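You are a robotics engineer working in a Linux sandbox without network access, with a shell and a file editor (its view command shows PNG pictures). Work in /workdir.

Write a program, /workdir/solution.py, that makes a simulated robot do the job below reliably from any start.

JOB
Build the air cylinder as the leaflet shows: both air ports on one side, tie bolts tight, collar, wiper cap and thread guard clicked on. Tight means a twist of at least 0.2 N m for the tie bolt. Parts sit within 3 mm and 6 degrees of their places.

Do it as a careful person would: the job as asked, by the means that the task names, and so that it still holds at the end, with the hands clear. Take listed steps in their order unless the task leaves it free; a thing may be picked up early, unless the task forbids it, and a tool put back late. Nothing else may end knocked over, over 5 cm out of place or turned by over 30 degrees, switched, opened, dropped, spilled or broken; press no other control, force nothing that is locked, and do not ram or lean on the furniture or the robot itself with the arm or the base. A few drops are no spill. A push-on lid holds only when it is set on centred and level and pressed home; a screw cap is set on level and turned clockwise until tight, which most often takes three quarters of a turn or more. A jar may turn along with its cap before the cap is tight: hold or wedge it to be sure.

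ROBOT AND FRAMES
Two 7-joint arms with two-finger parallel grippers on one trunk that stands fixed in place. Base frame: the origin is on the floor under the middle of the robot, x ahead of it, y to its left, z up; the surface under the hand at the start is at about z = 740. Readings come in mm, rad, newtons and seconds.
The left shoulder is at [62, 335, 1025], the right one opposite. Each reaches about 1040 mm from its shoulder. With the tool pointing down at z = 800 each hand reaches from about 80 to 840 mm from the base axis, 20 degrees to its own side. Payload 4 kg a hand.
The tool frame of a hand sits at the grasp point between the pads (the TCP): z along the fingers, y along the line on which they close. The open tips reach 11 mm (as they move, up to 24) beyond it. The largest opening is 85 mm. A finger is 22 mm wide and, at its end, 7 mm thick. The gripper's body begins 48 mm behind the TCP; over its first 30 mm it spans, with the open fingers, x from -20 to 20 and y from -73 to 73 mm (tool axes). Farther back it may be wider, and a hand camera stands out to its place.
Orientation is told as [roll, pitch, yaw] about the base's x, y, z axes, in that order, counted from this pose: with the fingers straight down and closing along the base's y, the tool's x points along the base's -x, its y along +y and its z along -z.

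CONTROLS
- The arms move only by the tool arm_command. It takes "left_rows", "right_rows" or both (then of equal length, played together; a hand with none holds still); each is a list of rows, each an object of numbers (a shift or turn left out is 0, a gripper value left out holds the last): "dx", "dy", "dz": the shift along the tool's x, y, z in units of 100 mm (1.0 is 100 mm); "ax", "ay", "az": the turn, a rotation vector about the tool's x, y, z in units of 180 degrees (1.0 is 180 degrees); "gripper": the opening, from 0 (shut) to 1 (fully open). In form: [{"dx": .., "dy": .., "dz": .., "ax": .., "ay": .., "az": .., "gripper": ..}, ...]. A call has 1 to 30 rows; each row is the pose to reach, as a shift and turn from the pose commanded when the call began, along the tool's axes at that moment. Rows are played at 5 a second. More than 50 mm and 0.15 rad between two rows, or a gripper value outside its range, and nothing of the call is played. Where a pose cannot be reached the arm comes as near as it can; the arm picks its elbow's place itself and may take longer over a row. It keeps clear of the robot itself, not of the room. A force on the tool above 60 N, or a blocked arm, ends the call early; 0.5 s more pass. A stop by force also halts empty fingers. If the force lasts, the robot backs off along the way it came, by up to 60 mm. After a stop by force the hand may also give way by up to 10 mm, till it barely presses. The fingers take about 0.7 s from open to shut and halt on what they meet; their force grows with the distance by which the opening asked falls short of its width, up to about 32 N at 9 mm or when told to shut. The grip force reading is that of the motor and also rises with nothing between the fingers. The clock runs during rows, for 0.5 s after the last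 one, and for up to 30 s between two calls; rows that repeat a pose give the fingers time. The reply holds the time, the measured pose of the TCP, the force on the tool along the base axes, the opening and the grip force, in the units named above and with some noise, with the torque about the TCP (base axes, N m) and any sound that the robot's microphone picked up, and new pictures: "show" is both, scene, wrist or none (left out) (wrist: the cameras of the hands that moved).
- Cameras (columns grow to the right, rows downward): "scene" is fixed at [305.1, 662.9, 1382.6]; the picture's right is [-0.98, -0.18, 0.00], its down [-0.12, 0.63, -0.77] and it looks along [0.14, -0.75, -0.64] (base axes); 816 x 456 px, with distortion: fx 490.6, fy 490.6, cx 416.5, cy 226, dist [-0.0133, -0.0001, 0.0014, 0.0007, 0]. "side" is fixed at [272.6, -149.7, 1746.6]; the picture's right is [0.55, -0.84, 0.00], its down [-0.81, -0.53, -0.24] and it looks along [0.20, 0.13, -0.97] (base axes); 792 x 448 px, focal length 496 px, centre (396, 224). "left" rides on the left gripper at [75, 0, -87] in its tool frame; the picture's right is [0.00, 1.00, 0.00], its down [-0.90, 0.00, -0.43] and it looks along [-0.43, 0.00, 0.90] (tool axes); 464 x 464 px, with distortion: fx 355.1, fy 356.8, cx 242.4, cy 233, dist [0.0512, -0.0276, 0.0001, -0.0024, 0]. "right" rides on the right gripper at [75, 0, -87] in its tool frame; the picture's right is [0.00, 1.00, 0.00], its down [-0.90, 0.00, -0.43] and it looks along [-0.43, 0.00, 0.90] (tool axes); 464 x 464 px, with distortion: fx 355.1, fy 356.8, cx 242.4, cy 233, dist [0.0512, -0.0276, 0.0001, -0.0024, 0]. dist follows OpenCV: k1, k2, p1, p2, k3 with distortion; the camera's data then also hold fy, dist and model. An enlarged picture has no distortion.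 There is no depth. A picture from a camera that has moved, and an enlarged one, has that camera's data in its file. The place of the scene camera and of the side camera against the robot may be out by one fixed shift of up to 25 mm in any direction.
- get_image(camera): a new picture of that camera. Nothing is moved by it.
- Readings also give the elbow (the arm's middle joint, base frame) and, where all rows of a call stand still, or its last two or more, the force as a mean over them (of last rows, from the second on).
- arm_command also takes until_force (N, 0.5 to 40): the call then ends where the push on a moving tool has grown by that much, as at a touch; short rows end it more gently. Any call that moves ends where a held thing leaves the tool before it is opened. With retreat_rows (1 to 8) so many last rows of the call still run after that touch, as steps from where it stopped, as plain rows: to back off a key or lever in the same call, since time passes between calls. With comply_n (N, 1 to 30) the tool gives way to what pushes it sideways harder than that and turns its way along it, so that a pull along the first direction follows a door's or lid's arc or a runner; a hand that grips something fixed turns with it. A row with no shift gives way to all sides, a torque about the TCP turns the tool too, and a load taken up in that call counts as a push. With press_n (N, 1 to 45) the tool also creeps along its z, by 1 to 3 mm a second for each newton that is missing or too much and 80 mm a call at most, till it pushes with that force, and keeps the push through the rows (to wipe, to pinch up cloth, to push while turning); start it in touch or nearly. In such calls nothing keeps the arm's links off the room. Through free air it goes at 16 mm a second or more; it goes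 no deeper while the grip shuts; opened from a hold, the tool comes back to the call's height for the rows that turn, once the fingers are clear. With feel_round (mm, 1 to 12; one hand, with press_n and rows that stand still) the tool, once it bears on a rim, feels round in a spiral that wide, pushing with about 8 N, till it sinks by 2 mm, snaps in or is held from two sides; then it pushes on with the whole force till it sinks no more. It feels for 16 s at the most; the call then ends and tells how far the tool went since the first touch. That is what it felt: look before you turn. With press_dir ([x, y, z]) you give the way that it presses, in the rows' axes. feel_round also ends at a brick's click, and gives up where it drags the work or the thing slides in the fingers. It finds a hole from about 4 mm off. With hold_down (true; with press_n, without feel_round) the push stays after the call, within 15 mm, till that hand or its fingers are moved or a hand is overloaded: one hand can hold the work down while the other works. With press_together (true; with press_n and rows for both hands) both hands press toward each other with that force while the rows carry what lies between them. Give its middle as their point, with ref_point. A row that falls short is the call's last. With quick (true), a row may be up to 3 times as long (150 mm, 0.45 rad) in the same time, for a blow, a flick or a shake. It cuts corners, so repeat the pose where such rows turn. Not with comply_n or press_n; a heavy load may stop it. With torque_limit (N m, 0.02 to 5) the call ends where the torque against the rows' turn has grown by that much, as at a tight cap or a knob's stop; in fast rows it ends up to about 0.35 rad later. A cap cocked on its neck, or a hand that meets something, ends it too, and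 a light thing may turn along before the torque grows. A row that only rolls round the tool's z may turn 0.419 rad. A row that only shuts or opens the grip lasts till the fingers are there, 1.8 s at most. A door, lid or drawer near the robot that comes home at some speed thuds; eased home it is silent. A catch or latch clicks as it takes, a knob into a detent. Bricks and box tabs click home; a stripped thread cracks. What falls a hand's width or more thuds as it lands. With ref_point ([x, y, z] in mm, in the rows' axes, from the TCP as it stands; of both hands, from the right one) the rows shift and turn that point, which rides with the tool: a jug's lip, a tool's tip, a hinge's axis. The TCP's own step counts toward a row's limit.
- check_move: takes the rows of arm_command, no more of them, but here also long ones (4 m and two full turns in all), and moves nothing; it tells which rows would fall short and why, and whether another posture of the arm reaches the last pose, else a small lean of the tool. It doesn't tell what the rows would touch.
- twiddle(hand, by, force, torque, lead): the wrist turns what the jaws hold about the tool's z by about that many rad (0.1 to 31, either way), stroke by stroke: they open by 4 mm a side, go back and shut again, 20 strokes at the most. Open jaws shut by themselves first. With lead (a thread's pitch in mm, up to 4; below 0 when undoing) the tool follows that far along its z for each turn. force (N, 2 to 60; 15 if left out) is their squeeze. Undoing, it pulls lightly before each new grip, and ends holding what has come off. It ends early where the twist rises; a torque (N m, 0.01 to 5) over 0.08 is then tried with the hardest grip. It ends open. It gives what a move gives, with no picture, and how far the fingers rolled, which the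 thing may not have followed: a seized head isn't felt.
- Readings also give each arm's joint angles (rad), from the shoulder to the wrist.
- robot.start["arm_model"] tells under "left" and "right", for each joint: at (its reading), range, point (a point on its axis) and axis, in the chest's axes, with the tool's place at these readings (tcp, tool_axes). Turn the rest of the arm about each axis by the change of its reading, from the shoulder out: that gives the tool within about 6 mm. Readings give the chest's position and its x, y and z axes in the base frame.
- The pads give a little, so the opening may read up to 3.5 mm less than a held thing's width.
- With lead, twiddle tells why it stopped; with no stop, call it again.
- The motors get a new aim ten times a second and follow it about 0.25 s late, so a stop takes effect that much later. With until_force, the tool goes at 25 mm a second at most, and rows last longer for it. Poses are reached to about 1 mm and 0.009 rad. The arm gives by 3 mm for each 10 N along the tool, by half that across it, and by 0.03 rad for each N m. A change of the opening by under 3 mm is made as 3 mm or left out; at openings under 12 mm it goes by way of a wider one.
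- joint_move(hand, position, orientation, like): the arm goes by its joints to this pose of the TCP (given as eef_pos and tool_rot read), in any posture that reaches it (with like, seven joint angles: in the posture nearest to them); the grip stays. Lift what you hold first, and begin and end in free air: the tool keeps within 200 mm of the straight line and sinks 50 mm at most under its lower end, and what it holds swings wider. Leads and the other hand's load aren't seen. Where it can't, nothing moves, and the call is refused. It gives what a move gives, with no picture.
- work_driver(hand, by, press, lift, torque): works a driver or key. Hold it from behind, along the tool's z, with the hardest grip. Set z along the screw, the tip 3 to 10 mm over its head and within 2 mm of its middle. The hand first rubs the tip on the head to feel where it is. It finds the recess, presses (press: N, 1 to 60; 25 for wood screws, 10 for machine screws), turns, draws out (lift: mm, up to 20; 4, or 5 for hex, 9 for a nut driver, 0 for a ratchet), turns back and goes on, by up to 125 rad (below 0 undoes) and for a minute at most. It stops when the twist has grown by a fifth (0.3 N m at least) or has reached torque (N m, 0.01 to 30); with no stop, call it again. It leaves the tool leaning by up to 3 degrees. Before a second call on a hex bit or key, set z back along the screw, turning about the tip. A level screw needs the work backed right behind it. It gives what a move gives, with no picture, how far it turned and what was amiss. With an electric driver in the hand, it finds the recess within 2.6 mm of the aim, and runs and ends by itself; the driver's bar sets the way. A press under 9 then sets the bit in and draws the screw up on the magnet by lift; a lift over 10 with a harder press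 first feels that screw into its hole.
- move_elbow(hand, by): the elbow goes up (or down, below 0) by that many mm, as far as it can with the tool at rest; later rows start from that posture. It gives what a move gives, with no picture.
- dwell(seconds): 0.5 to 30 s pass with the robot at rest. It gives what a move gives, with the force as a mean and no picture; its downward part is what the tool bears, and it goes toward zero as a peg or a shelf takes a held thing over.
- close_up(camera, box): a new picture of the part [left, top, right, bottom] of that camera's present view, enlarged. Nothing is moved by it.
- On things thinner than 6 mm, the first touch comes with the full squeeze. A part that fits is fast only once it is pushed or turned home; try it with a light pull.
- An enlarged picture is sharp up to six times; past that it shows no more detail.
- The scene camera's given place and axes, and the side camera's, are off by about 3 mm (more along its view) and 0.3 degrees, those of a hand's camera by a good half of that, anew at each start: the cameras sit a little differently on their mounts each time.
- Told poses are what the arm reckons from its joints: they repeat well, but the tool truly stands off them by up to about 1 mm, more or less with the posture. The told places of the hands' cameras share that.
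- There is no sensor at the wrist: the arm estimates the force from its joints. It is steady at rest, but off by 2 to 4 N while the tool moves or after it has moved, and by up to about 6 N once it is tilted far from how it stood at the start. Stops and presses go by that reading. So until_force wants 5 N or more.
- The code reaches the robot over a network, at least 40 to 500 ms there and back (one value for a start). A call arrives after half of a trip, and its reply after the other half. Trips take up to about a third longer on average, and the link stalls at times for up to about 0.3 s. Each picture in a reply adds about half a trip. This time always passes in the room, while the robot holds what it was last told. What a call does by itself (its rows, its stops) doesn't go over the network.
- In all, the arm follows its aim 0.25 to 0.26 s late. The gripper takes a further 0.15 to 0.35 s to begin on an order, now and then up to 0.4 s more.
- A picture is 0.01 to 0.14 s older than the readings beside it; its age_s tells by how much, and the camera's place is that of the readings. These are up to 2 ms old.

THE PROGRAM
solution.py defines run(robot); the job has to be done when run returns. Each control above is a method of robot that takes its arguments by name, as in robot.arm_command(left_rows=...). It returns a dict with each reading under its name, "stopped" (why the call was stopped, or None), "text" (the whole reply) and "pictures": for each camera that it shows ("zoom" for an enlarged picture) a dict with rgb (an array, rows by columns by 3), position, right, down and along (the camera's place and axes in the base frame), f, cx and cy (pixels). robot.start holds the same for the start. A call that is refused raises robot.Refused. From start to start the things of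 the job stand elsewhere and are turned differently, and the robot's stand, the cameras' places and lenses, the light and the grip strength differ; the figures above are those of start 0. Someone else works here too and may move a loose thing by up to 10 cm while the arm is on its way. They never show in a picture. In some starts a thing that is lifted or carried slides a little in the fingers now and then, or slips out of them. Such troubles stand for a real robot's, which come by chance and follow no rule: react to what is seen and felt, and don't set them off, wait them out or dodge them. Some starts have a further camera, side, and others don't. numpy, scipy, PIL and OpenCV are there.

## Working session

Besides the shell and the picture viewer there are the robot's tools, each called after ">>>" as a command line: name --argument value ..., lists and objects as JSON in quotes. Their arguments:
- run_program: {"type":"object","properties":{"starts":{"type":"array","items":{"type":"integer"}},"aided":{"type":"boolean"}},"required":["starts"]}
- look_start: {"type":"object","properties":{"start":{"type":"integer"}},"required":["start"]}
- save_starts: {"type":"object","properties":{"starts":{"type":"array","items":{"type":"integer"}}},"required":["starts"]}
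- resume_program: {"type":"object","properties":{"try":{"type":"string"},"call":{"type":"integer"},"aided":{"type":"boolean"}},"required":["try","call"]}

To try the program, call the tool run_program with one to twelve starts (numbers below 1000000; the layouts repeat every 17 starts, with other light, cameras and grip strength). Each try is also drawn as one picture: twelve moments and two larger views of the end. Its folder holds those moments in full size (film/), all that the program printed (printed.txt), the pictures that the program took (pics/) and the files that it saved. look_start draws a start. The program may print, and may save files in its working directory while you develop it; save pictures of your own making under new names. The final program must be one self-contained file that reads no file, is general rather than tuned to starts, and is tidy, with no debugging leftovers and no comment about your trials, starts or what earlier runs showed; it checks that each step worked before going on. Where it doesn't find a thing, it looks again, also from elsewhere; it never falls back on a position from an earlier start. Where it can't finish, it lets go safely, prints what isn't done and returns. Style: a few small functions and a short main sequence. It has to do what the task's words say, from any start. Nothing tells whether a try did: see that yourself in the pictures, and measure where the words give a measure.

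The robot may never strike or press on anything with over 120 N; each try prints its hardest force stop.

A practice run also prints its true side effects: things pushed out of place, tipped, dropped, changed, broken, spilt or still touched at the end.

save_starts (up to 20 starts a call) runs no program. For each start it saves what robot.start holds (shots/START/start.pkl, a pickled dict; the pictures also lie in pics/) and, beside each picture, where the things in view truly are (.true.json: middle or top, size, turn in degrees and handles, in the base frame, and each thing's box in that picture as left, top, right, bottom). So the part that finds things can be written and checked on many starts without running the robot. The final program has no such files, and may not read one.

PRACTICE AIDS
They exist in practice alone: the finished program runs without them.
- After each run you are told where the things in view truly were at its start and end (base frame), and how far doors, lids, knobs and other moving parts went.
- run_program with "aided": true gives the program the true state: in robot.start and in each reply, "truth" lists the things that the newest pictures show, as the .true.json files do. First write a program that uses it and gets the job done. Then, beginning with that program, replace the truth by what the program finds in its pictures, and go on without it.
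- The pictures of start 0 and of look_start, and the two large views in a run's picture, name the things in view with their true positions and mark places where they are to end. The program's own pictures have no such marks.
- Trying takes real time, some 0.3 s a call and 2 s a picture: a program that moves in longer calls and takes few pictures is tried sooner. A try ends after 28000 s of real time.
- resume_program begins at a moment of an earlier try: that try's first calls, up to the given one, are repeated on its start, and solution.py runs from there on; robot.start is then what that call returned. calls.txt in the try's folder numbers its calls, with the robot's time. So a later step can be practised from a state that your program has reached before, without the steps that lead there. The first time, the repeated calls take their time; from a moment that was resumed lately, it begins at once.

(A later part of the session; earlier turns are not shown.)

```bash
cd /workdir; wc -l src/*.py; cat src/a_geometry.py src/b_view.py
```

```text
  233 src/a_geometry.py
  168 src/b_view.py
  218 src/c_find.py
  226 src/d_bench.py
  203 src/e_arm.py
  238 src/f_plan.py
  324 src/g_moves.py
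  281 src/h_job.py
 1891 total
"""Assembles the air cylinder of the leaflet with two arms and their hand cameras.

Parts are found and measured by fitting their known outlines to the pictures. Grasps and paths
are chosen against a height map of the bench. Lengths are in mm, angles in rad; a pose is a
point and a rotation matrix, and the point of a part is the middle of its underside.
"""
from dataclasses import dataclass, replace
from functools import lru_cache
from itertools import product

import cv2
import numpy as np
from scipy.optimize import least_squares
from scipy.spatial.transform import Rotation

TABLE = 740.0
LEVEL = np.eye(3)
UP = np.array([0.0, 0.0, 1.0])
DOWN = np.diag([-1.0, 1.0, -1.0])
SPINS = np.radians(np.arange(0, 360, 15))


class Trouble(Exception):
    """A step did not work out."""


# ---------------------------------------------------------------- geometry

def turn(vector):
    return Rotation.from_rotvec(vector).as_matrix()


def rz(angle):
    c, s = np.cos(angle), np.sin(angle)
    return np.array([[c, -s, 0], [s, c, 0], [0, 0, 1]])


def ry(angle):
    c, s = np.cos(angle), np.sin(angle)
    return np.array([[c, 0, s], [0, 1, 0], [-s, 0, c]])


def tool(yaw, lean=0.0):
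    """Fingers down, leaning about their closing line so that the camera comes lower."""
    return rz(yaw) @ ry(-lean) @ DOWN


def unit(v):
    return v / (np.linalg.norm(v, axis=-1, keepdims=True) + 1e-9)


def gap(a, b):
    """Distance as seen from above."""
    return np.linalg.norm((np.asarray(a) - b)[..., :2], axis=-1)


def within(area, P):
    """Whether points lie over an area, given as its x range and its y range."""
    low, high = np.transpose(area)
    return ((P[..., :2] > low) & (P[..., :2] < high)).all(-1)


def heading(Q):
    return np.arctan2(Q[1, 0], Q[0, 0])


def tilt(Q):
    return np.arccos(np.clip(Q[2, 2], -1, 1))


def along(axis):
    """A frame with this z axis and a level y axis."""
    return rz(np.arctan2(axis[1], axis[0])) @ ry(np.arccos(np.clip(unit(axis)[2], -1, 1)))


def circle(r, z=0.0, n=16):
    a = np.linspace(0, 2 * np.pi, n, endpoint=False)
    return np.c_[r * np.cos(a), r * np.sin(a), np.full(n, z)]


def drum(r, low, high):
    return np.vstack([circle(r, low), circle(r, high)])


def box(xs, ys, zs, step=np.inf):
    """Corners of a box, or points about `step` apart on its faces."""
    axes = [np.linspace(a, b, max(2, int(np.ceil(abs(b - a) / step)) + 1)) for a, b in (xs, ys, zs)]
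    P = np.array(list(product(*axes)))
    return P[((P == P.min(0)) | (P == P.max(0))).any(1)]


# ---------------------------------------------------------------- the parts

class Shape:
    """A turned profile (radius, height), on a square plate with four bolt holes if `plate` is its top."""

    def __init__(self, profile, face, colour, hulls=None, plate=None, light=None):
        self.profile, self.plate = np.array(profile, float), plate
        self.radius, self.height = self.profile.max(0)
        self.face, self.colour, self.light = face, colour, light or (-0.5 if colour is METAL else -1.2, 9)
        self.hulls = hulls or [drum(self.radius, 0, self.height)]
        self.middle = self.height / 2 * UP
        self.reversible = {(r, round(self.height - z, 1)) for r, z in profile} == {(r, round(z, 1)) for r, z in profile}
        section = np.zeros((int(self.height * 10) + 3, int(self.radius * 10) + 3), np.uint8)
        cv2.fillPoly(section, [np.round(self.profile * 10).astype(np.int32)], 1)
        self.section = cv2.erode(section, np.ones((3, 3)))

    def edges(self, eye):
        """Points and tangents of the edges that are seen from `eye`, in the part's own frame."""
        curves = []

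        def hoop(r, z, middle=(0, 0, 0)):
            P = circle(r, z, int(16 + 2.5 * r))
            curves.append((P + middle, unit(np.cross(UP, P))))

        def line(a, b):
            steps = np.linspace(0, 1, int(np.linalg.norm(b - a) / 2) + 3)[1:-1, None]
            curves.append((a + steps * (b - a), 0 * steps + unit(b - a)))

        for (r, z), (r2, z2) in zip(self.profile, np.roll(self.profile, -1, 0)):
            if r > 0 and (self.plate is None or z >= self.plate):
                hoop(r, z)
            if r == r2 and z2 > z + 2 and gap(eye, 0) > r > 0:
                for side in (-1, 1):
                    Q = rz(np.arctan2(eye[1], eye[0]) + side * np.arccos(r / gap(eye, 0)))
                    line(Q @ [r, 0, z], Q @ [r, 0, z2])
        for k in range(4 if self.plate else 0):
            Q = rz(k * np.pi / 2)
            line(Q @ [39.8, -39.8, self.plate], Q @ [39.8, 39.8, self.plate])
            hoop(4.7, self.plate, Q @ HOLE)
            hoop(3.2, self.plate - 1.5, Q @ HOLE)
        P, T = map(np.vstack, zip(*curves))
        steps = np.geomspace(0.4, max(self.height, 2 * self.radius), 50)[:, None]
        X = P[:, None] + unit(eye - P)[:, None] * steps
        i, j = np.round(X[..., 2] * 10).astype(int), np.round(gap(X, 0) * 10).astype(int)
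        inside = (i >= 0) & (i < self.section.shape[0]) & (j < self.section.shape[1])
        seen = ~(self.section[i * inside, j * inside] * inside).any(1)
        return P[seen], T[seen]


def ring(outer, bore, height, colour, bevel=1.0, bore_bevel=1.0, **looks):
    a, b, c, d = bore / 2, outer / 2, bore_bevel, bevel
    profile = [(a + c, 0), (b - d, 0), (b, d), (b, height - d), (b - d, height), (a + c, height), (a, height - c), (a, c)]
    return Shape(profile, (a, b, height - 0.5), colour, **looks)


HOLE = np.array([30.0, 30.0, 0.0])
METAL = (0.02, -0.03)
KNOB = Shape([(0, 133), (7.2, 133), (7.2, 147), (12.65, 147), (12.65, 159.1), (11.45, 160.2), (0, 160.2)],
             (0, 11.4, 160), METAL, hulls=[drum(12.7, 133, 160.2)], light=(-9, 0.3))
THREAD = Shape([(0, 0), (2.9, 0.2), (2.95, 16), (3, 133), (0, 133)], (0, 3, 16), METAL)  # its two ends, without the flanks
STUB = Shape([(0, 0), (3, 0), (3, 11), (0, 11)], (0, 3, 11), METAL)
# face: inner radius, outer radius and height of what shows from above; colour: log red/green, log blue/green;
# light: the range of its log brightness against the bench.
SHAPES = {
    'base': Shape([(0, 34), (24.6, 34), (24.6, 38.8), (23.4, 40), (12, 40), (12, 44), (11, 45), (9.7, 45), (8.5, 43.8),
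                   (8.5, 21), (0, 21)], (26, 38, 34), METAL, plate=34,
                  hulls=[box((-40, 40), (-60, 60), (0, 10), 12), box((-40, 40), (-40, 40), (0, 34)), drum(25, 34, 40),
                         drum(12, 40, 45), box((40, 56), (-8, 8), (12, 30))]),
    'barrel seal': ring(57, 50, 4, (0.29, 0.42), 0.9, 1.1),
    'bumper ring': ring(40, 25, 8, (0.32, -0.65)),
    'piston rod': Shape([(0, 0), (7, 0), (8, 1), (8, 24), (24, 24), (24, 28.5), (23.5, 29), (12, 29), (12, 64),
                         (10.5, 65.5), (8, 65.5), (8, 159.5), (5.8, 161), (5.8, 175), (4.8, 176), (0, 176)],
                        (13, 24, 28), METAL, hulls=[drum(24, 24, 29), drum(12, 0, 65), drum(8, 65, 160), drum(6, 160, 176)]),
    'piston seal': Shape([(13.5, 0), (15, 0), (16.8, 2), (24, 0), (24.4, 0.8), (23, 4.5), (24.4, 8.2), (24, 9), (16.8, 7),
                          (15, 9), (13.5, 9), (12.5, 8), (12.5, 1)], (12.5, 24.4, 8.5), (-0.44, 0.37)),
    'guide ring': ring(48.8, 25, 10, METAL, 0.9),
    'magnet ring': ring(47, 25, 8, (0.29, -0.16), light=(-0.7, 0.35)),
    'piston disc': ring(48.3, 16.8, 8, METAL, 1.1),
    'collar': ring(28, 16.8, 11, (0.17, -0.56), 0.8),
    'barrel': ring(57, 50, 96, METAL, 0.2, 1.4),
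    'stepped seal': Shape([(20.5, 0), (23, 0), (24.5, 1.5), (24.5, 6), (28.5, 6), (28.5, 8.5), (28, 9), (21.5, 9),
                           (20.5, 8)], (20.5, 28.5, 8.5), (-0.57, -0.37)),
    'head': Shape([(16.9, 26), (16.9, 37.7), (16.6, 38), (12.8, 38), (12, 37.2), (12, 18), (8.5, 18), (8.5, 0), (16.9, 0)],
                  (19, 38, 26), METAL, plate=26,
                  hulls=[box((-40, 40), (-40, 40), (0, 26), 12), drum(17, 26, 38), box((40, 56), (-8, 8), (6, 24))]),
    'tie bolt': Shape([(0, 0), (2.5, 0), (3, 0.5), (3, 16), (3, 133), *KNOB.profile[1:]], KNOB.face, METAL,
                      hulls=[drum(3, 0, 133), *KNOB.hulls], light=(-9, -0.1)),
    'guide bush': ring(23.2, 16.8, 26, (0.26, -0.4), 0.8, 0.8),
    'wiper cap': Shape([(15.5, 0), (16.2, 0.7), (16.2, 11), (14.2, 13), (8.4, 13), (8.4, 10), (13, 10), (13, 0)],
                       (8.4, 16, 12), (-0.65, -0.02)),
    'thread guard': Shape([(0, 15), (6, 15), (6, 0.8), (6.8, 0), (8.6, 0), (9.5, 0.9), (9.5, 16.2), (8, 17.7), (0, 17.7)],
                          (0, 9.4, 16.5), (0.9, 0.0)),
}


@dataclass(eq=False)
class Part:
    """A part and its pose; the x axis of the base and of the head points to the air port."""
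    name: str
    at: np.ndarray
    Q: np.ndarray

    @property
    def shape(self):
        return SHAPES[self.name]

    @property
    def upright(self):
        return tilt(self.Q) < 0.2

    @property
    def gauge(self):
        """The shape by which it is measured; of a standing bolt little shows but the knob."""
        return KNOB if self.name == 'tie bolt' and self.upright else self.shape

    @property
    def middle(self):
        return self.point(self.shape.middle)

    def point(self, local):
        return self.at + np.asarray(local, float) @ self.Q.T

    def solids(self):
        return [self.point(hull) for hull in self.shape.hulls]

    def raised(self, height):
        return Part(self.name, self.at + height * UP, self.Q)

    def reversed(self):
        """Its pose if the other end is taken for its underside."""
        return self.point(2 * self.shape.middle), self.Q @ DOWN

    def like(self, expected):
        """The part with that end for its underside that is expected to be it, if its two ends look alike."""
        flipped = self.shape.reversible and self.Q[:, 2] @ expected.Q[:, 2] < -0.5
        return Part(self.name, *self.reversed()) if flipped else self

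    def showpiece(self):
        """Points round that portion of the part by which it is measured."""
        if self.shape.plate:
            return self.point(box((-40, 40), (-40, 40), (self.shape.plate, self.shape.height)))
        return self.point(np.vstack(self.gauge.hulls))


# ---------------------------------------------------------------- pictures

def edge_field(image, blur):
    """Edge strength (0 to 1) with the direction of the edge's normal as a doubled complex angle."""
    soft = cv2.GaussianBlur(image, (0, 0), blur)
    g = cv2.Sobel(soft, -1, 1, 0) + 1j * cv2.Sobel(soft, -1, 0, 1)
    return (g * g).sum(2) / (np.linalg.norm(g, axis=2) + 20) ** 2


class View:
    """A picture with its camera.

    `hidden` marks the pixels that nearer things cover; `layers` are the pictures whose edges count.
    """

    def __init__(self, picture, correction=np.zeros(6), grey=None):
        self.told = picture
        axes = np.array([picture['right'], picture['down'], picture['along']]).T
        self.eye = picture['position'] + axes @ correction[:3]
        self.axes = axes @ turn(correction[3:] / 100)
        self.focal = np.array([picture['f'], picture.get('fy', picture['f'])])
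        self.centre = np.array([picture['cx'], picture['cy']])
        self.dist = np.array(picture.get('dist', np.zeros(5)), float)
        self.rgb = picture['rgb'].astype(np.float32)
        self.soft = cv2.GaussianBlur(self.rgb, (0, 0), 0.8)
        self.hidden, self.hand = np.zeros((2, *self.rgb.shape[:2]), np.uint8)
        self.grey = np.log(np.median(self.rgb[:len(self.rgb) * 2 // 3:4, ::4], (0, 1)) + 10) if grey is None else grey
        self.layers, self.fields, self.plans = [self.rgb], {}, {}

    def field(self, blur):
        if blur not in self.fields:
            self.fields[blur] = np.mean([edge_field(layer, blur) for layer in self.layers], 0)
        return self.fields[blur]

    def depth(self, P):
        return (P - self.eye) @ self.axes[:, 2]

    def project(self, P):
        d = (P - self.eye) @ self.axes
        x, y = np.moveaxis(np.clip(d[..., :2] / np.maximum(d[..., 2:], 1), -1.5, 1.5), -1, 0)
        k1, k2, p1, p2 = self.dist[:4]
        r2 = x * x + y * y
        s = 1 + k1 * r2 + k2 * r2 * r2 + 2 * p1 * y + 2 * p2 * x
        return np.stack([x * s + p2 * r2, y * s + p1 * r2], -1) * self.focal + self.centre

    def ray(self, uv):
        xy = cv2.undistortPoints(((np.reshape(uv, (-1, 1, 2)) - self.centre) / self.focal), np.eye(3), self.dist)[:, 0]
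        return unit(np.c_[xy, np.ones(len(xy))] @ self.axes.T)

    def hide(self, solids):
        for solid in solids:
            solid = solid[self.depth(solid) > 10]
            if len(solid) > 2:
                cv2.fillConvexPoly(self.hidden, cv2.convexHull(self.project(solid).astype(np.int32)), 1)
        return self

    def hide_hand(self, solids):
        """Hides the pads, and what is black where the rest of the hand may be."""
        light = np.log(self.soft + 10).max(2) - self.grey.max()
        self.hide(solids[4:]).hidden &= cv2.dilate((light < -0.55).astype(np.uint8), np.ones((9, 9)))
        self.hand = self.hide(solids[:4]).hidden.copy()
        return self

    def hide_only(self, solids):
        self.hidden = self.hand.copy()
        return self.hide(solids)

    def sample(self, image, uv, blank=0):
        """The image's nearest pixels; `blank` outside the picture and where it is hidden."""
        u, v = np.moveaxis(np.rint(uv).astype(int), -1, 0)
        height, width = self.hidden.shape
        cu, cv = u.clip(2, width - 3), v.clip(2, height - 3)
        return np.where((cu == u) & (cv == v) & (self.hidden[cv, cu] == 0), image[cv, cu], blank)

    def shows(self, P):
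        return self.sample(self.hidden, self.project(P), 1) == 0

    def tints(self, rgb):
        """Log red/green, log blue/green and log brightness, against the picture's median."""
        c = np.log(rgb + 10) - self.grey
        return np.stack([c[..., 0] - c[..., 1], c[..., 2] - c[..., 1], c.max(-1)], -1)

    def colours(self, P):
        """The tints at those of the points that are visible."""
        u, v = np.rint(self.project(P[self.shows(P)])).astype(int).T
        return self.tints(self.rgb[v, u]) if len(u) else np.zeros((1, 3))

    def plan(self, height, area, pixel):
        """The edge field of a level plane over `area` (x range, y range), as seen from straight above."""
        if height not in self.plans:
            x, y = np.meshgrid(np.arange(*area[0], pixel), np.arange(*area[1], pixel))
            uv = self.project(np.dstack([x, y, np.full(x.shape, height)])).astype(np.float32)
            image = cv2.remap(self.rgb, uv[..., 0], uv[..., 1], cv2.INTER_LINEAR)
            self.plans = {height: (x, y, uv, edge_field(image, 0.8))}
        return self.plans[height]

    def outline(self, shape, at, Q):
        """The visible edge points of a shape, with their pixels and their normals in the picture."""
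        P, T = shape.edges(np.linalg.solve(Q, self.eye - at))
        P, T = at + P @ Q.T, T @ Q.T
        P, T = P[self.shows(P)], T[self.shows(P)]
        uv = self.project(P)
        return P, uv, unit(self.project(P + 0.1 * T) - uv)[:, ::-1] * [-1, 1]

    def scores(self, outline, shifts, step, share=1):
        """How well an outline lies on edges after each of these shifts, which are `step` apart."""
        P, uv, normal = outline
        moves = np.stack([self.project(P + share * way) - uv for way in LEVEL])
        blur = round(max(0.7, 0.8 * step * self.focal[0] / self.depth(P).mean()), 1)
        return (self.sample(self.field(blur), uv + np.tensordot(shifts, moves, 1)) * (normal @ [1, -1j]) ** 2).real.mean(1)

    def search(self, shape, at, Q, reach, pivot=np.inf):
        """The best level shift of an outline within `reach`, and its score. A pivot height stays put."""
        P, *_ = outline = self.outline(shape, at, Q)
        if len(P) < 20:
            return at, 0.0
        step = max(0.3, 0.7 * self.depth(P).mean() / self.focal[0], reach / 25)
        ticks = np.arange(-reach, reach + step / 2, step)
        shifts = np.array(list(product(ticks, ticks, [0])))
        scores = self.scores(outline, shifts, step, 1 - (P - at) @ Q[:, 2:] / pivot)
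        return at + shifts[scores.argmax()], scores.max()

    def pull(self, uv, normal, spread):
        """How far along their normals the nearest edges lie from these pixels, and how clear they are."""
        d = np.arange(-np.ceil(3 * spread) - 1, np.ceil(3 * spread) + 1.1, 0.5)
        X = (uv[:, None] + normal[:, None] * d[:, None]).astype(np.float32)
        strips = cv2.remap(self.soft, X[..., 0], X[..., 1], cv2.INTER_LINEAR, borderMode=cv2.BORDER_REPLICATE)
        slope = np.linalg.norm(np.gradient(strips, d, axis=1), axis=2)
        bell = np.exp(-0.5 * (d / spread) ** 2)
        weight = slope * slope / (slope + 6) * bell + 1e-9
        return weight @ d / weight.sum(1), weight.sum(1) / (weight.sum(1) + 2 * bell.sum())

    def fit(self, shape, at, Q, reach, play, deep=0, frame=LEVEL):
        """The pose near a guess, also up to `deep` along the line of sight, and its score."""
        sight, fits = unit(at + Q[:, 2] * shape.face[2] - self.eye), []
        for d in np.arange(-deep, deep + 1, 1.5):
            pose = self.search(shape, at + sight * d, Q, reach)[0], Q
            for spreads in ((6, 5, 4, 3, 3, 2), (2, 2, 1.5, 1.5, 1, 1, 1)):
                pose = refine([self], shape, *pose, play, spreads, frame)
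            fits.append((*pose, self.search(shape, *pose, 0)[1]))
        return max(fits, key=lambda t: t[2] - 0.015 * gap(t[0], at))

    def in_sight(self, part):
        """The share of a part's edges that the picture can show."""
        return self.shows(part.point(part.gauge.edges((self.eye - part.at) @ part.Q)[0])).mean()


def refine(views, shape, at, Q, play, spreads, frame=LEVEL):
    """Settles an outline on the edges of the views. `play` is the expected error along the frame's axes and about them."""
    outlines = [(view, *view.outline(shape, at, Q)) for view in views]
    outlines = [(view, P, normal) for view, P, _, normal in outlines if len(P) >= 20]
    if not outlines:
        return at, Q
    x, stiffness, middle = np.zeros(6), (np.array(play) + 1e-6) ** -2.0, outlines[0][1].mean(0)
    for spread in spreads:
        A, b = np.diag(stiffness), -x * stiffness
        for view, P, normal in outlines:
            arms = (P - middle) @ turn(frame @ x[3:]).T
            P = middle + frame @ x[:3] + arms
            uv = view.project(P)
            offset, weight = view.pull(uv, normal, spread)
            ways = [*frame.T, *(np.cross(axis, arms) for axis in frame.T)]
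            J = np.array([((view.project(P + way / 1000) - uv) * normal).sum(1) * 1000 for way in ways])
            A, b = A + J * weight / 4 @ J.T, b + J * weight / 4 @ offset * 1.5
        x += np.linalg.solve(A, b)
    return middle + frame @ x[:3] + turn(frame @ x[3:]) @ (at - middle), turn(frame @ x[3:]) @ Q
```

```bash
cd /workdir; cat src/c_find.py src/d_bench.py
```

```text
# ---------------------------------------------------------------- finding parts

LONG = ('piston rod', 'barrel', 'tie bolt')
SMALL = ('collar', 'guide bush', 'wiper cap', 'thread guard')


def hue_match(tints, shape):
    return 1 / (1 + (gap(tints, [*shape.colour, 0]) / (0.12 + 0.35 * np.linalg.norm(shape.colour))) ** 4)


def colour_match(view, part):
    """The share of the part's upper face that has the right colour and is evenly bright."""
    inner, outer, height = part.gauge.face
    height -= min(5, part.shape.height / 2) * (tilt(part.Q) > 0.6)
    radii = inner + min(2, (outer - inner) / 2), (inner + outer) / 2
    seen = view.colours(part.point(np.vstack([circle(r, height, 24) for r in radii])))
    light = np.median(seen[:, 2])
    plausible = part.gauge.light[0] < light < part.gauge.light[1]
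    return plausible * np.mean(hue_match(seen, part.shape) / (1 + ((seen[:, 2] - light) / 0.55) ** 4))


def judge(view, part, reach):
    """How well the view shows the part within `reach` of this place (0 to 1), and the part moved there."""
    at, score = view.search(part.gauge, part.at, part.Q, reach)
    part = Part(part.name, at, part.Q)
    return score * colour_match(view, part) * np.sqrt(view.in_sight(part)), part


def credible(view, part, score):
    """Whether a close look bears a part out. Glare or shade may spoil its colour."""
    return score * (0.3 + 0.7 * colour_match(view, part)) > 0.14


def best_sight(views, part, reach):
    return max((judge(view, part, reach) for view in views), key=lambda t: t[0])


def face_port(view, part):
    """Turns a base or a head by quarter turns so that its x axis points to the brass and blue air port."""
    def evidence(Q):
        nut, collet = (view.colours(part.at + box((x, x + 3), (-4, 4), (z, z + 3), 2) @ Q.T) @ [1, -1, 0]
                       for x, z in ((43, part.shape.plate - 10), (51, part.shape.plate - 10)))
        return np.percentile(nut, 80) - np.percentile(collet, 20)
    part.Q = max((part.Q @ rz(k * np.pi / 2) for k in range(4)), key=evidence)
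    return evidence(part.Q)


def dark_bore(view, part):
    """Near 1 for the through bore of the head, near 0 for the shallow socket of the base."""
    darkest = np.percentile(view.colours(part.point(np.vstack([circle(r, 25) for r in (2, 5, 8)])))[:, 2], 10)
    return 1 / (1 + np.exp((darkest + 0.75) / 0.1))


@lru_cache(None)
def stencils(name, pixel):
    """The outline of a part's upper face as kernels for an edge field, one for each heading worth trying."""
    shape = SHAPES[name]
    if shape.plate:
        P, T = shape.edges(1000 * UP)
        P, T = P[gap(P, 0) > 30], T[gap(P, 0) > 30]
    else:
        P = np.vstack([circle(r, 0, 90) for r in shape.face[:2] if r > 0])
        T = unit(np.cross(UP, P))
    half, kernels = int(gap(P, 0).max() / pixel) + 2, []
    for yaw in np.radians(np.arange(0, 90, 5) if shape.plate else [0]):
        kernel = np.zeros((2 * half + 1,) * 2, complex)
        i, j, _ = (np.rint(P @ rz(yaw).T / pixel).astype(int).clip(-half, half) + half).T
        np.add.at(kernel, (j, i), -(T @ rz(yaw).T @ [1, 1j, 0]) ** 2 / len(P))
        kernels.append((yaw, kernel))
    return kernels


def upright_candidates(view, name, floor, area, most=4, pixel=1.25):
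    """Places in `area` (x range, y range) where the part may stand at height `floor`, with their scores."""
    shape = SHAPES[name]
    area = tuple((max(low, middle - 320), min(high, middle + 320)) for (low, high), middle in zip(area, view.eye))
    if any(high - low < 60 for low, high in area):
        return []
    x, y, uv, field = view.plan(4 * round((floor + shape.face[2]) / 4), area, pixel)
    field = field * (view.sample(view.hidden, uv, 1) == 0)
    yaws, kernels = zip(*stencils(name, pixel))
    maps = np.array([cv2.filter2D(field.real, -1, k.real) + cv2.filter2D(field.imag, -1, k.imag) for k in kernels])
    best, found = maps.max(0), []
    for _ in range(5 * most):
        j, i = np.unravel_index(best.argmax(), best.shape)
        if best[j, i] < 0.05 or len(found) == most:
            break
        cv2.circle(best, (i, j), int(0.6 * shape.face[1] / pixel), -1, -1)
        part = Part(name, np.array([x[j, i], y[j, i], floor]), rz(yaws[maps[:, j, i].argmax()]))
        if colour_match(view, part) > 0.2:
            score, part = judge(view, part, 2)
            if shape.plate:
                score *= np.clip(face_port(view, part), 0.5, 1)
            if shape.plate and floor == TABLE:
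                score *= 1 - 0.6 * abs(dark_bore(view, part) - (name == 'head'))
            found.append((score, part))
    return found


def walls(shape):
    """The straight stretches of a profile, as radius, lower end and upper end."""
    return [(r, z, z2) for (r, z), (r2, z2) in zip(shape.profile, shape.profile[1:]) if r == r2 and z2 > z + 2]


def long_evidence(view, shape, at, axis):
    """For many places and axes of a long part: how well the edges show both of its flanks, and its rims."""
    flanks = np.array([(0.9 * r, z) for r, a, b in walls(shape) for z in np.arange(a + 2, b, 4)])
    rims = np.array([(r, z) for r, a, b in walls(shape) for z in (a, b)])
    across = unit(np.cross(axis, at - view.eye))
    course = (unit(view.project(at + shape.height * axis) - view.project(at)) @ [1, -1j])[:, None] ** 2

    def edges(P, way):
        uv = view.project(at[:, None] + P[:, :1] * way[:, None] + P[:, 1:] * axis[:, None])
        return (view.sample(view.field(1.0), uv) * course).real

    return (np.minimum(-edges(flanks, across), -edges(flanks, -across)).clip(0) @ np.sqrt(flanks[:, 0])
            + sum(edges(rims, side * np.cross(axis, across)) for side in (-1, 1)) @ np.sqrt(rims[:, 0]) / 2)


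def along_edges(view, shape, area):
    """For each straight edge in the picture: the places and axes in which a long part on the table fits it best."""
    shaft, low, high = max(walls(shape), key=lambda wall: wall[2] - wall[1])
    segments, guesses = cv2.createLineSegmentDetector().detect(view.rgb.mean(2).astype(np.uint8))[0], []
    for ends in [] if segments is None else segments.reshape(-1, 2, 2).astype(float):
        first, last = view.ray(ends)
        sight, across = unit(first + last), unit(np.cross(first, last))
        distance = (view.eye[2] - TABLE - 30) / max(-sight[2], 0.1)
        if (not 0.2 * (high - low) < np.linalg.norm(last - first) * distance < 1.3 * shape.height
                or view.sample(view.hidden, ends.mean(0), 1) or not within(area, view.eye + distance * sight)):
            continue
        angle = np.radians(np.arange(0, 360, 3))[:, None]
        axes = np.cos(angle) * sight + np.sin(angle) * unit(last - first)
        axes = axes[(axes[:, 2] > -0.4) & (abs(axes @ sight) < 0.9)]
        lift = (np.outer(gap(axes, 0), shape.profile[:, 0]) - np.outer(axes[:, 2], shape.profile[:, 1])).max(1)
        choices = product(range(len(axes)), np.arange(low, high, 3), np.linspace(-shaft, shaft, 5))
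        k, station, offset = np.array(list(choices)).T
        axis, lift = axes[k.astype(int)], lift[k.astype(int)]
        at = view.eye + offset[:, None] * across - station[:, None] * axis
        at += sight * ((TABLE + lift - at[:, 2]) / sight[2])[:, None]
        scores = long_evidence(view, shape, at, axis) - 100 * ~(within(area, at) & within(area, at + shape.height * axis))
        best = np.argsort(-scores)[:min(1000, (scores > 0).sum())]
        guesses += [(scores.max(), at[best], axis[best])] * (len(best) > 0)
    return sorted(guesses, key=lambda t: -t[0])[:8]


def long_guesses(views, name, area):
    """Rough poses in which a long part may lie or lean on the table, with their evidence."""
    guesses = []
    for _, at, axis in [guess for view in views for guess in along_edges(view, SHAPES[name], area)]:
        scores = sum(long_evidence(view, SHAPES[name], at, axis) for view in views)
        part = Part(name, at[scores.argmax()], along(axis[scores.argmax()]))
        guesses.append((scores.max() / (0.5 + sum(view.in_sight(part) for view in views)), part))
    return guesses


def blobs(views, name, points):
    """Those three of the points at which the views most agree on the colour of a part, or on edges if it is grey."""
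    shape, votes, seen, found = SHAPES[name], 0, 0.4, []
    for view in views:
        likeness = abs(view.field(1.0)) if shape.colour is METAL else hue_match(view.tints(view.soft), shape)
        spread, uv = 0.75 * shape.face[1] * view.focal[0] / (view.eye[2] - TABLE), view.project(points)
        votes = votes + np.sqrt(view.sample(cv2.GaussianBlur(likeness * (view.hidden == 0), (0, 0), spread), uv))
        seen = seen + (view.sample(view.hidden, uv, 1) == 0)
    votes = votes / seen
    for _ in range(3):
        found.append(points[votes.argmax()])
        votes[gap(points, found[-1]) < 50] = 0
    return found


def short_guesses(views, name, middle):
    """Rough poses, at any tilt, of a short part whose middle is near this point, with their evidence."""
    shape, guesses = SHAPES[name], []
    shifts = np.array(list(product(np.linspace(-12, 12, 11), repeat=3)))
    for slope in np.linspace(0, np.pi, 13)[:7 if shape.reversible or shape.plate else 13]:
        yaws = np.linspace(0, 2 * np.pi, max(1, int(24 * np.sin(slope))), False)
        for yaw, spin in product(yaws, SPINS[:6 if shape.plate else 1]):
            Q = rz(yaw) @ ry(slope) @ rz(spin)
            outlines = [(view, view.outline(shape, middle - Q @ shape.middle, Q)) for view in views]
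            scores = sum(view.scores([x[::len(P) // 90 + 1] for x in (P, *rest)], shifts, 1.6)
                         for view, (P, *rest) in outlines if len(P) >= 20) + 0 * shifts[:, 0]
            guesses.append((scores.max(), Part(name, middle + shifts[scores.argmax()] - Q @ shape.middle, Q)))
    return guesses


def agreement(views, part):
    """How well the views show the part (0 to 1), as far as they have it in sight."""
    return sum(judge(view, part, 1)[0] for view in views) / (sum(np.sqrt(view.in_sight(part)) for view in views) + 0.3)


def settled(views, guesses):
    """The best of these rough poses fitted to all views, with their scores, the best first."""
    found = []
    for _, part in sorted(guesses, key=lambda t: -t[0])[:16]:
        for spreads in ((4, 3, 3, 2, 2), (2, 1.5, 1.5, 1, 1, 1)):
            part.at, part.Q = refine(views, part.shape, part.at, part.Q, (3, 3, 3, 0.1, 0.1, 0.1), spreads)
        found.append((agreement(views, part), part))
    return sorted(found, key=lambda t: -t[0])


def locate(views, corners, around, reach):
    """The level pose of a fixture, near `around`, in which its outline through `corners` fits the views best."""
    sides = [np.linspace(a, b, int(np.linalg.norm(b - a) / 14) + 3) for a, b in zip(corners, np.roll(corners, -1, 0))]
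    P, T = np.vstack([side[1:-1] for side in sides]), np.vstack([unit(side[2:] - side[1:-1]) for side in sides])
    at, yaw = np.array(around, float), 0.0
    for reach, step, sweep, blur in ((reach, 6, 0.2, 3.0), (12, 1.5, 0.04, 1.0)):
        ticks = np.arange(-reach, reach + 1, step)
        places, yaws = at + list(product(ticks, ticks, [0])), yaw + np.linspace(-sweep, sweep, 9)
        scores = np.zeros((len(yaws), len(places)))
        for (k, angle), view in product(enumerate(yaws), views):
            X = P @ rz(angle).T
            tangent = unit(view.project(at + X + T @ rz(angle).T) - view.project(at + X)) @ [1, -1j]
            scores[k] -= (view.sample(view.field(blur), view.project(places[:, None] + X)) * tangent ** 2).real.mean(1)
        k, i = np.unravel_index(scores.argmax(), scores.shape)
        at, yaw = places[i], yaws[k]
    return at, rz(yaw), scores.max()


# ---------------------------------------------------------------- the bench

MARGINS = (-2, 0, 2, 4, 8, 14, 24)
CROWDING = np.array([np.inf, 16, 8, 4, 2, 0.8, 0.3, 0])  # cost by the number of margins that are kept
RACK_TOP = np.array([(-25, -43, 42), (25, -43, 42), (25, -267, 42), (-25, -267, 42)], float)
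LEAFLET_FACE = np.array([(0, -210, 1), (0, 210, 1), (145, 210, 251), (145, -210, 251)], float)
RAILS = 13.7  # the barrel seal is laid out on two rails of this height
# Distinct colours come first, so that the grey parts are looked for among fewer things.
PLAIN_FIRST = ('barrel seal', 'stepped seal', 'piston seal', 'piston seal', 'bumper ring', 'wiper cap', 'thread guard',
               'collar', 'magnet ring', 'guide bush', 'head', 'base', 'piston disc', 'guide ring', 'barrel', 'piston rod',
               *['tie bolt'] * 4)


class Relief:
    """Height maps of what stands on the bench, widened by each of the margins."""
    CORNER, CELL = np.array([0, -750]), 2.0

    def __init__(self, solids):
        top = np.full((750, 600), TABLE, np.float32)
        for solid in sorted(solids, key=lambda s: s[:, 2].max()):
            cells = np.rint((solid[:, :2] - self.CORNER) / self.CELL).astype(np.int32)
            cv2.fillConvexPoly(top, cv2.convexHull(cells), float(solid[:, 2].max()))
        discs = [cv2.getStructuringElement(cv2.MORPH_ELLIPSE, (abs(m) + 1,) * 2) for m in MARGINS]
        self.maps = [(cv2.erode if m < 0 else cv2.dilate)(top, disc) for m, disc in zip(MARGINS, discs)]

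    def cells(self, P):
        i, j = np.moveaxis(np.rint((P[..., :2] - self.CORNER) / self.CELL).astype(int), -1, 0)
        return j.clip(0, 749) * 600 + i.clip(0, 599)

    def room(self, P):
        """The level distance from each point to the nearest thing."""
        free = (self.maps[1] <= TABLE).astype(np.uint8)
        return self.CELL * cv2.distanceTransform(free, cv2.DIST_L2, 5).take(self.cells(P))

    def rises(self, P, slack=np.inf):
        """For each margin: how far each set of points has to go up to keep it. `slack` caps the margin below."""
        cells, z = self.cells(P), P[..., 2]
        return np.array([(top.take(cells) + np.minimum(m, slack) - z).max(-1) for m, top in zip(MARGINS, self.maps)])

    def crowding(self, P, slack=np.inf):
        return CROWDING[(self.rises(P, slack) <= 0.01).sum(0)]


class Bench:
    """What stands where: the furniture, the loose parts, and the cylinder as far as it is built."""

    def __init__(self):
        self.rack = self.leaflet = None
        self.loose, self.built = [], []

    @property
    def base(self):
        return self.built[0]

    def add(self, part):
        (self.built if part.name == 'base' else self.loose).append(part)

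    def remove(self, part):
        self.loose, self.built = ([p for p in parts if p is not part] for parts in (self.loose, self.built))

    def missing(self):
        known = [part.name for part in self.loose + self.built]
        return [name for name in SHAPES if known.count(name) < PLAIN_FIRST.count(name)]

    def on_rack(self, P):
        return self.rack[0] + np.asarray(P, float) @ self.rack[1].T

    def racked(self, views):
        """The bolts that stand in the rack."""
        slots = [Part('tie bolt', self.on_rack((0, -71 - 56 * k, 5.5)), self.rack[1]) for k in range(4)]
        return [bolt for score, bolt in (best_sight(views, slot, 5) for slot in slots) if score > 0.25]

    def fixtures(self):
        at, Q = self.leaflet
        slabs = [at + box((x - 2, 280 - 0.8 * x), (-212, 212), (0, 1.75 * (x + 10))) @ Q.T for x in range(0, 150, 10)]
        return slabs + [self.on_rack(box((-26, 26), ys, (0, top))) for ys, top in (((-267, -43), 42), ((-345, -267), 26))]

    def surroundings(self):
        """The stand of the barrel seal, the table's two open edges, the two walls, and the work place beyond the tape."""
        return [self.on_rack(box(*spans)) for spans in (
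            ((-26, 26), (-43, 38), (0, RAILS - 1)),
            ((-340, 335), (-465, -436), (0, 0.1)), ((-500, -310), (-460, 900), (0, 0.1)),
            ((-900, 500), (-800, -457), (0, 900)), ((335, 600), (-800, 900), (0, 900)),
            ((-320, 335), (460, 900), (0, 80)), ((80, 335), (460, 900), (0, 300)))]

    def solids(self, without=()):
        return self.fixtures() + [s for part in self.loose + self.built if part not in without for s in part.solids()]

    def relief(self, without=()):
        return Relief(self.solids(without) + self.surroundings() if self.rack else [])

    def beside(self, point):
        """The solids other than those that stand round this point."""
        return self.solids([part for part in self.loose + self.built if gap(part.at, point) < 10])

    def flush_with(self, goal):
        """The built parts that the fingers come down on by design when they set a part on the cylinder."""
        on_cylinder = self.built and gap(goal.at, self.base.at) < 45
        return [part for part in self.built if on_cylinder and part.name not in ('piston rod', 'tie bolt')]

    def in_front_of(self, part, height):
        """What may cover a view from above onto the part at this height."""
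        return [np.maximum(s, [-np.inf, -np.inf, height]) for s in self.solids([part]) if s[:, 2].max() > height + 1]

    def area(self, near=np.zeros(3), reach=np.inf):
        """The x range and the y range of the work place, or of what lies within reach of a point."""
        low, high = self.on_rack([(-345, -465, 0), (335, 450, 0)])
        return tuple(zip(np.maximum(low, near - reach), np.minimum(high, near + reach)))[:2]

    def free_places(self):
        return self.on_rack(list(product(range(-280, 200, 12), range(-390, 340, 12), [0])))

    def exposure(self, P):
        """How deep these points lie in the strip along the table's open edges, from where a dropped part may go over."""
        return np.maximum([-180, -350] - ((P - self.rack[0]) @ self.rack[1])[..., :2], 0).sum(-1)

    def shift_cylinder(self, anchor, at, Q):
        """Takes the built parts along to where one of them has been seen."""
        spin, old = rz(heading(Q @ anchor.Q.T)), anchor.at.copy()
        for part in self.built:
            part.at, part.Q = np.append(at[:2], old[2]) + spin @ (part.at - old), spin @ part.Q

    def anchor(self):
        """The square part that is on top of the cylinder, by which it is located."""
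        return [part for part in self.built if part.shape.plate][-1]

    def summit(self):
        return max(s[:, 2].max() for part in self.built for s in part.solids())

    def find_fixtures(self, views):
        at, Q, score = locate(views, RACK_TOP, (650, -90, TABLE), 240)
        if score < 0.8:
            raise Trouble('the bolt rack is not in sight')
        self.rack = at, Q
        self.leaflet = locate(views, LEAFLET_FACE, self.on_rack((100, 165, 0)), 90)[:2]

    def find(self, views, name):
        found = [c for view in views * (name != 'tie bolt') for c in upright_candidates(view, name, TABLE, self.area())
                 if gap(c[1].at, self.rack[0]) > 35]
        if name == 'barrel seal':
            found += [c for view in views for c in upright_candidates(view, name, TABLE + RAILS, self.area())
                      if gap(c[1].at, self.rack[0]) < 25]
        score, part = max(found, key=lambda t: t[0], default=(0, None))
        return part if score > 0.4 else None

    def perches(self, area):
        """Points over an area at which the middle of a fallen part may be: just above the table or above other things."""
        P = np.stack(np.meshgrid(*(np.arange(*span, 4) for span in (*area, (TABLE + 4, TABLE + 200)))), -1).reshape(-1, 3)
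        relief = Relief(self.fixtures()[-2:] + [s for part in self.loose + self.built for s in part.solids()])
        return P[P[:, 2] < relief.maps[-1].take(relief.cells(P)) + 28]

    def lookalikes(self, name):
        """The solids of the known things that could be taken for this part."""
        shape, parts = SHAPES[name], self.loose + self.built
        if shape.colour is METAL:
            return self.solids() + self.surroundings()[:3]
        return (self.fixtures()[:-2] + [p.solids()[-1] for p in parts if p.shape.plate]
                + [s for p in parts if hue_match(np.array([*p.shape.colour, 0]), shape) > 0.1 for s in p.solids()])

    def hints(self, views, name):
        """The places at which a part that does not stand on the table is most likely to be."""
        views, found = [view.hide_only(self.lookalikes(name)) for view in views], []
        if name not in LONG:
            return blobs(views, name, self.perches(self.area()))
        for _, part in settled(views, long_guesses(views, name, self.area())):
            found += [part.middle] * all(gap(part.middle, other) > 50 for other in found)
        return found[:3]

    def identify(self, views, name, near):
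        """The pose in which close views of a place show a part best, and its score. Standing on the table is favoured."""
        views, area = [view.hide_only(self.lookalikes(name)) for view in views], self.area(near, 90)
        if name in LONG:
            guesses = long_guesses(views, name, self.area(near, 170))
        else:
            middle = blobs(views, name, self.perches(area))[0]
            guesses = short_guesses([view.hide_only(self.in_front_of(None, middle[2] + 6)) for view in views], name, middle)
        found = [c for c in settled(views, guesses) if np.vstack(c[1].solids())[:, 2].min() > TABLE - 6]
        for view in views * (name != 'tie bolt'):
            found += [(1.2 * agreement(views, part), part) for _, part in upright_candidates(view, name, TABLE, area, 1)]
        score, part = max(found, key=lambda t: t[0], default=(0, None))
        if part and part.shape.plate:
            face_port(views[0], part)
        elif part and part.shape.reversible and part.Q[2, 2] < 0:
            part.at, part.Q = part.reversed()
        return score, part

    def follow_cylinder(self, views):
        """Looks for the cylinder if it does not stand where it stood."""
        anchor = self.anchor()
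        if best_sight(views, anchor, 4)[0] < 0.3:
            found = [c for view in views for c in upright_candidates(view, anchor.name, anchor.at[2], self.area())]
            score, seen = max((c for c in found if gap(c[1].at, anchor.at) < 130), key=lambda t: t[0], default=(0, None))
            if score > 0.3:
                self.shift_cylinder(anchor, seen.at, seen.Q)

    def update(self, views, afresh):
        """Confirms the known parts, and looks for the others standing on the table."""
        def hide(solids):
            for view in views:
                view.hide(solids)

        if self.rack is None:
            self.find_fixtures(views)
        hide(self.fixtures()[:-2])
        if self.built:
            self.follow_cylinder(views)
        wanted = sorted(PLAIN_FIRST, key=self.missing().count)  # a lost part is easily taken for one that is not
        known, doubtful, self.loose = self.loose, [], self.racked(views)
        for part in [part for part in known if part.gauge is not KNOB and not (afresh and part.upright)]:
            score, moved = best_sight(views, part, 4)
            (self.loose if score > 0.4 else doubtful).append(moved if score > 0.4 else part)
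        for part in self.built + self.loose:
            if part.name in wanted:
                wanted.remove(part.name)
                hide(part.solids())
            else:
                self.remove(part)
        for name in wanted:
            if name != 'barrel seal':
                hide(self.fixtures()[-2:] + self.surroundings()[:1])
            part = self.find(views, name) or next((p for p in doubtful if p.name == name and p not in self.loose), None)
            if part:
                self.add(part)
                hide(part.solids())
```

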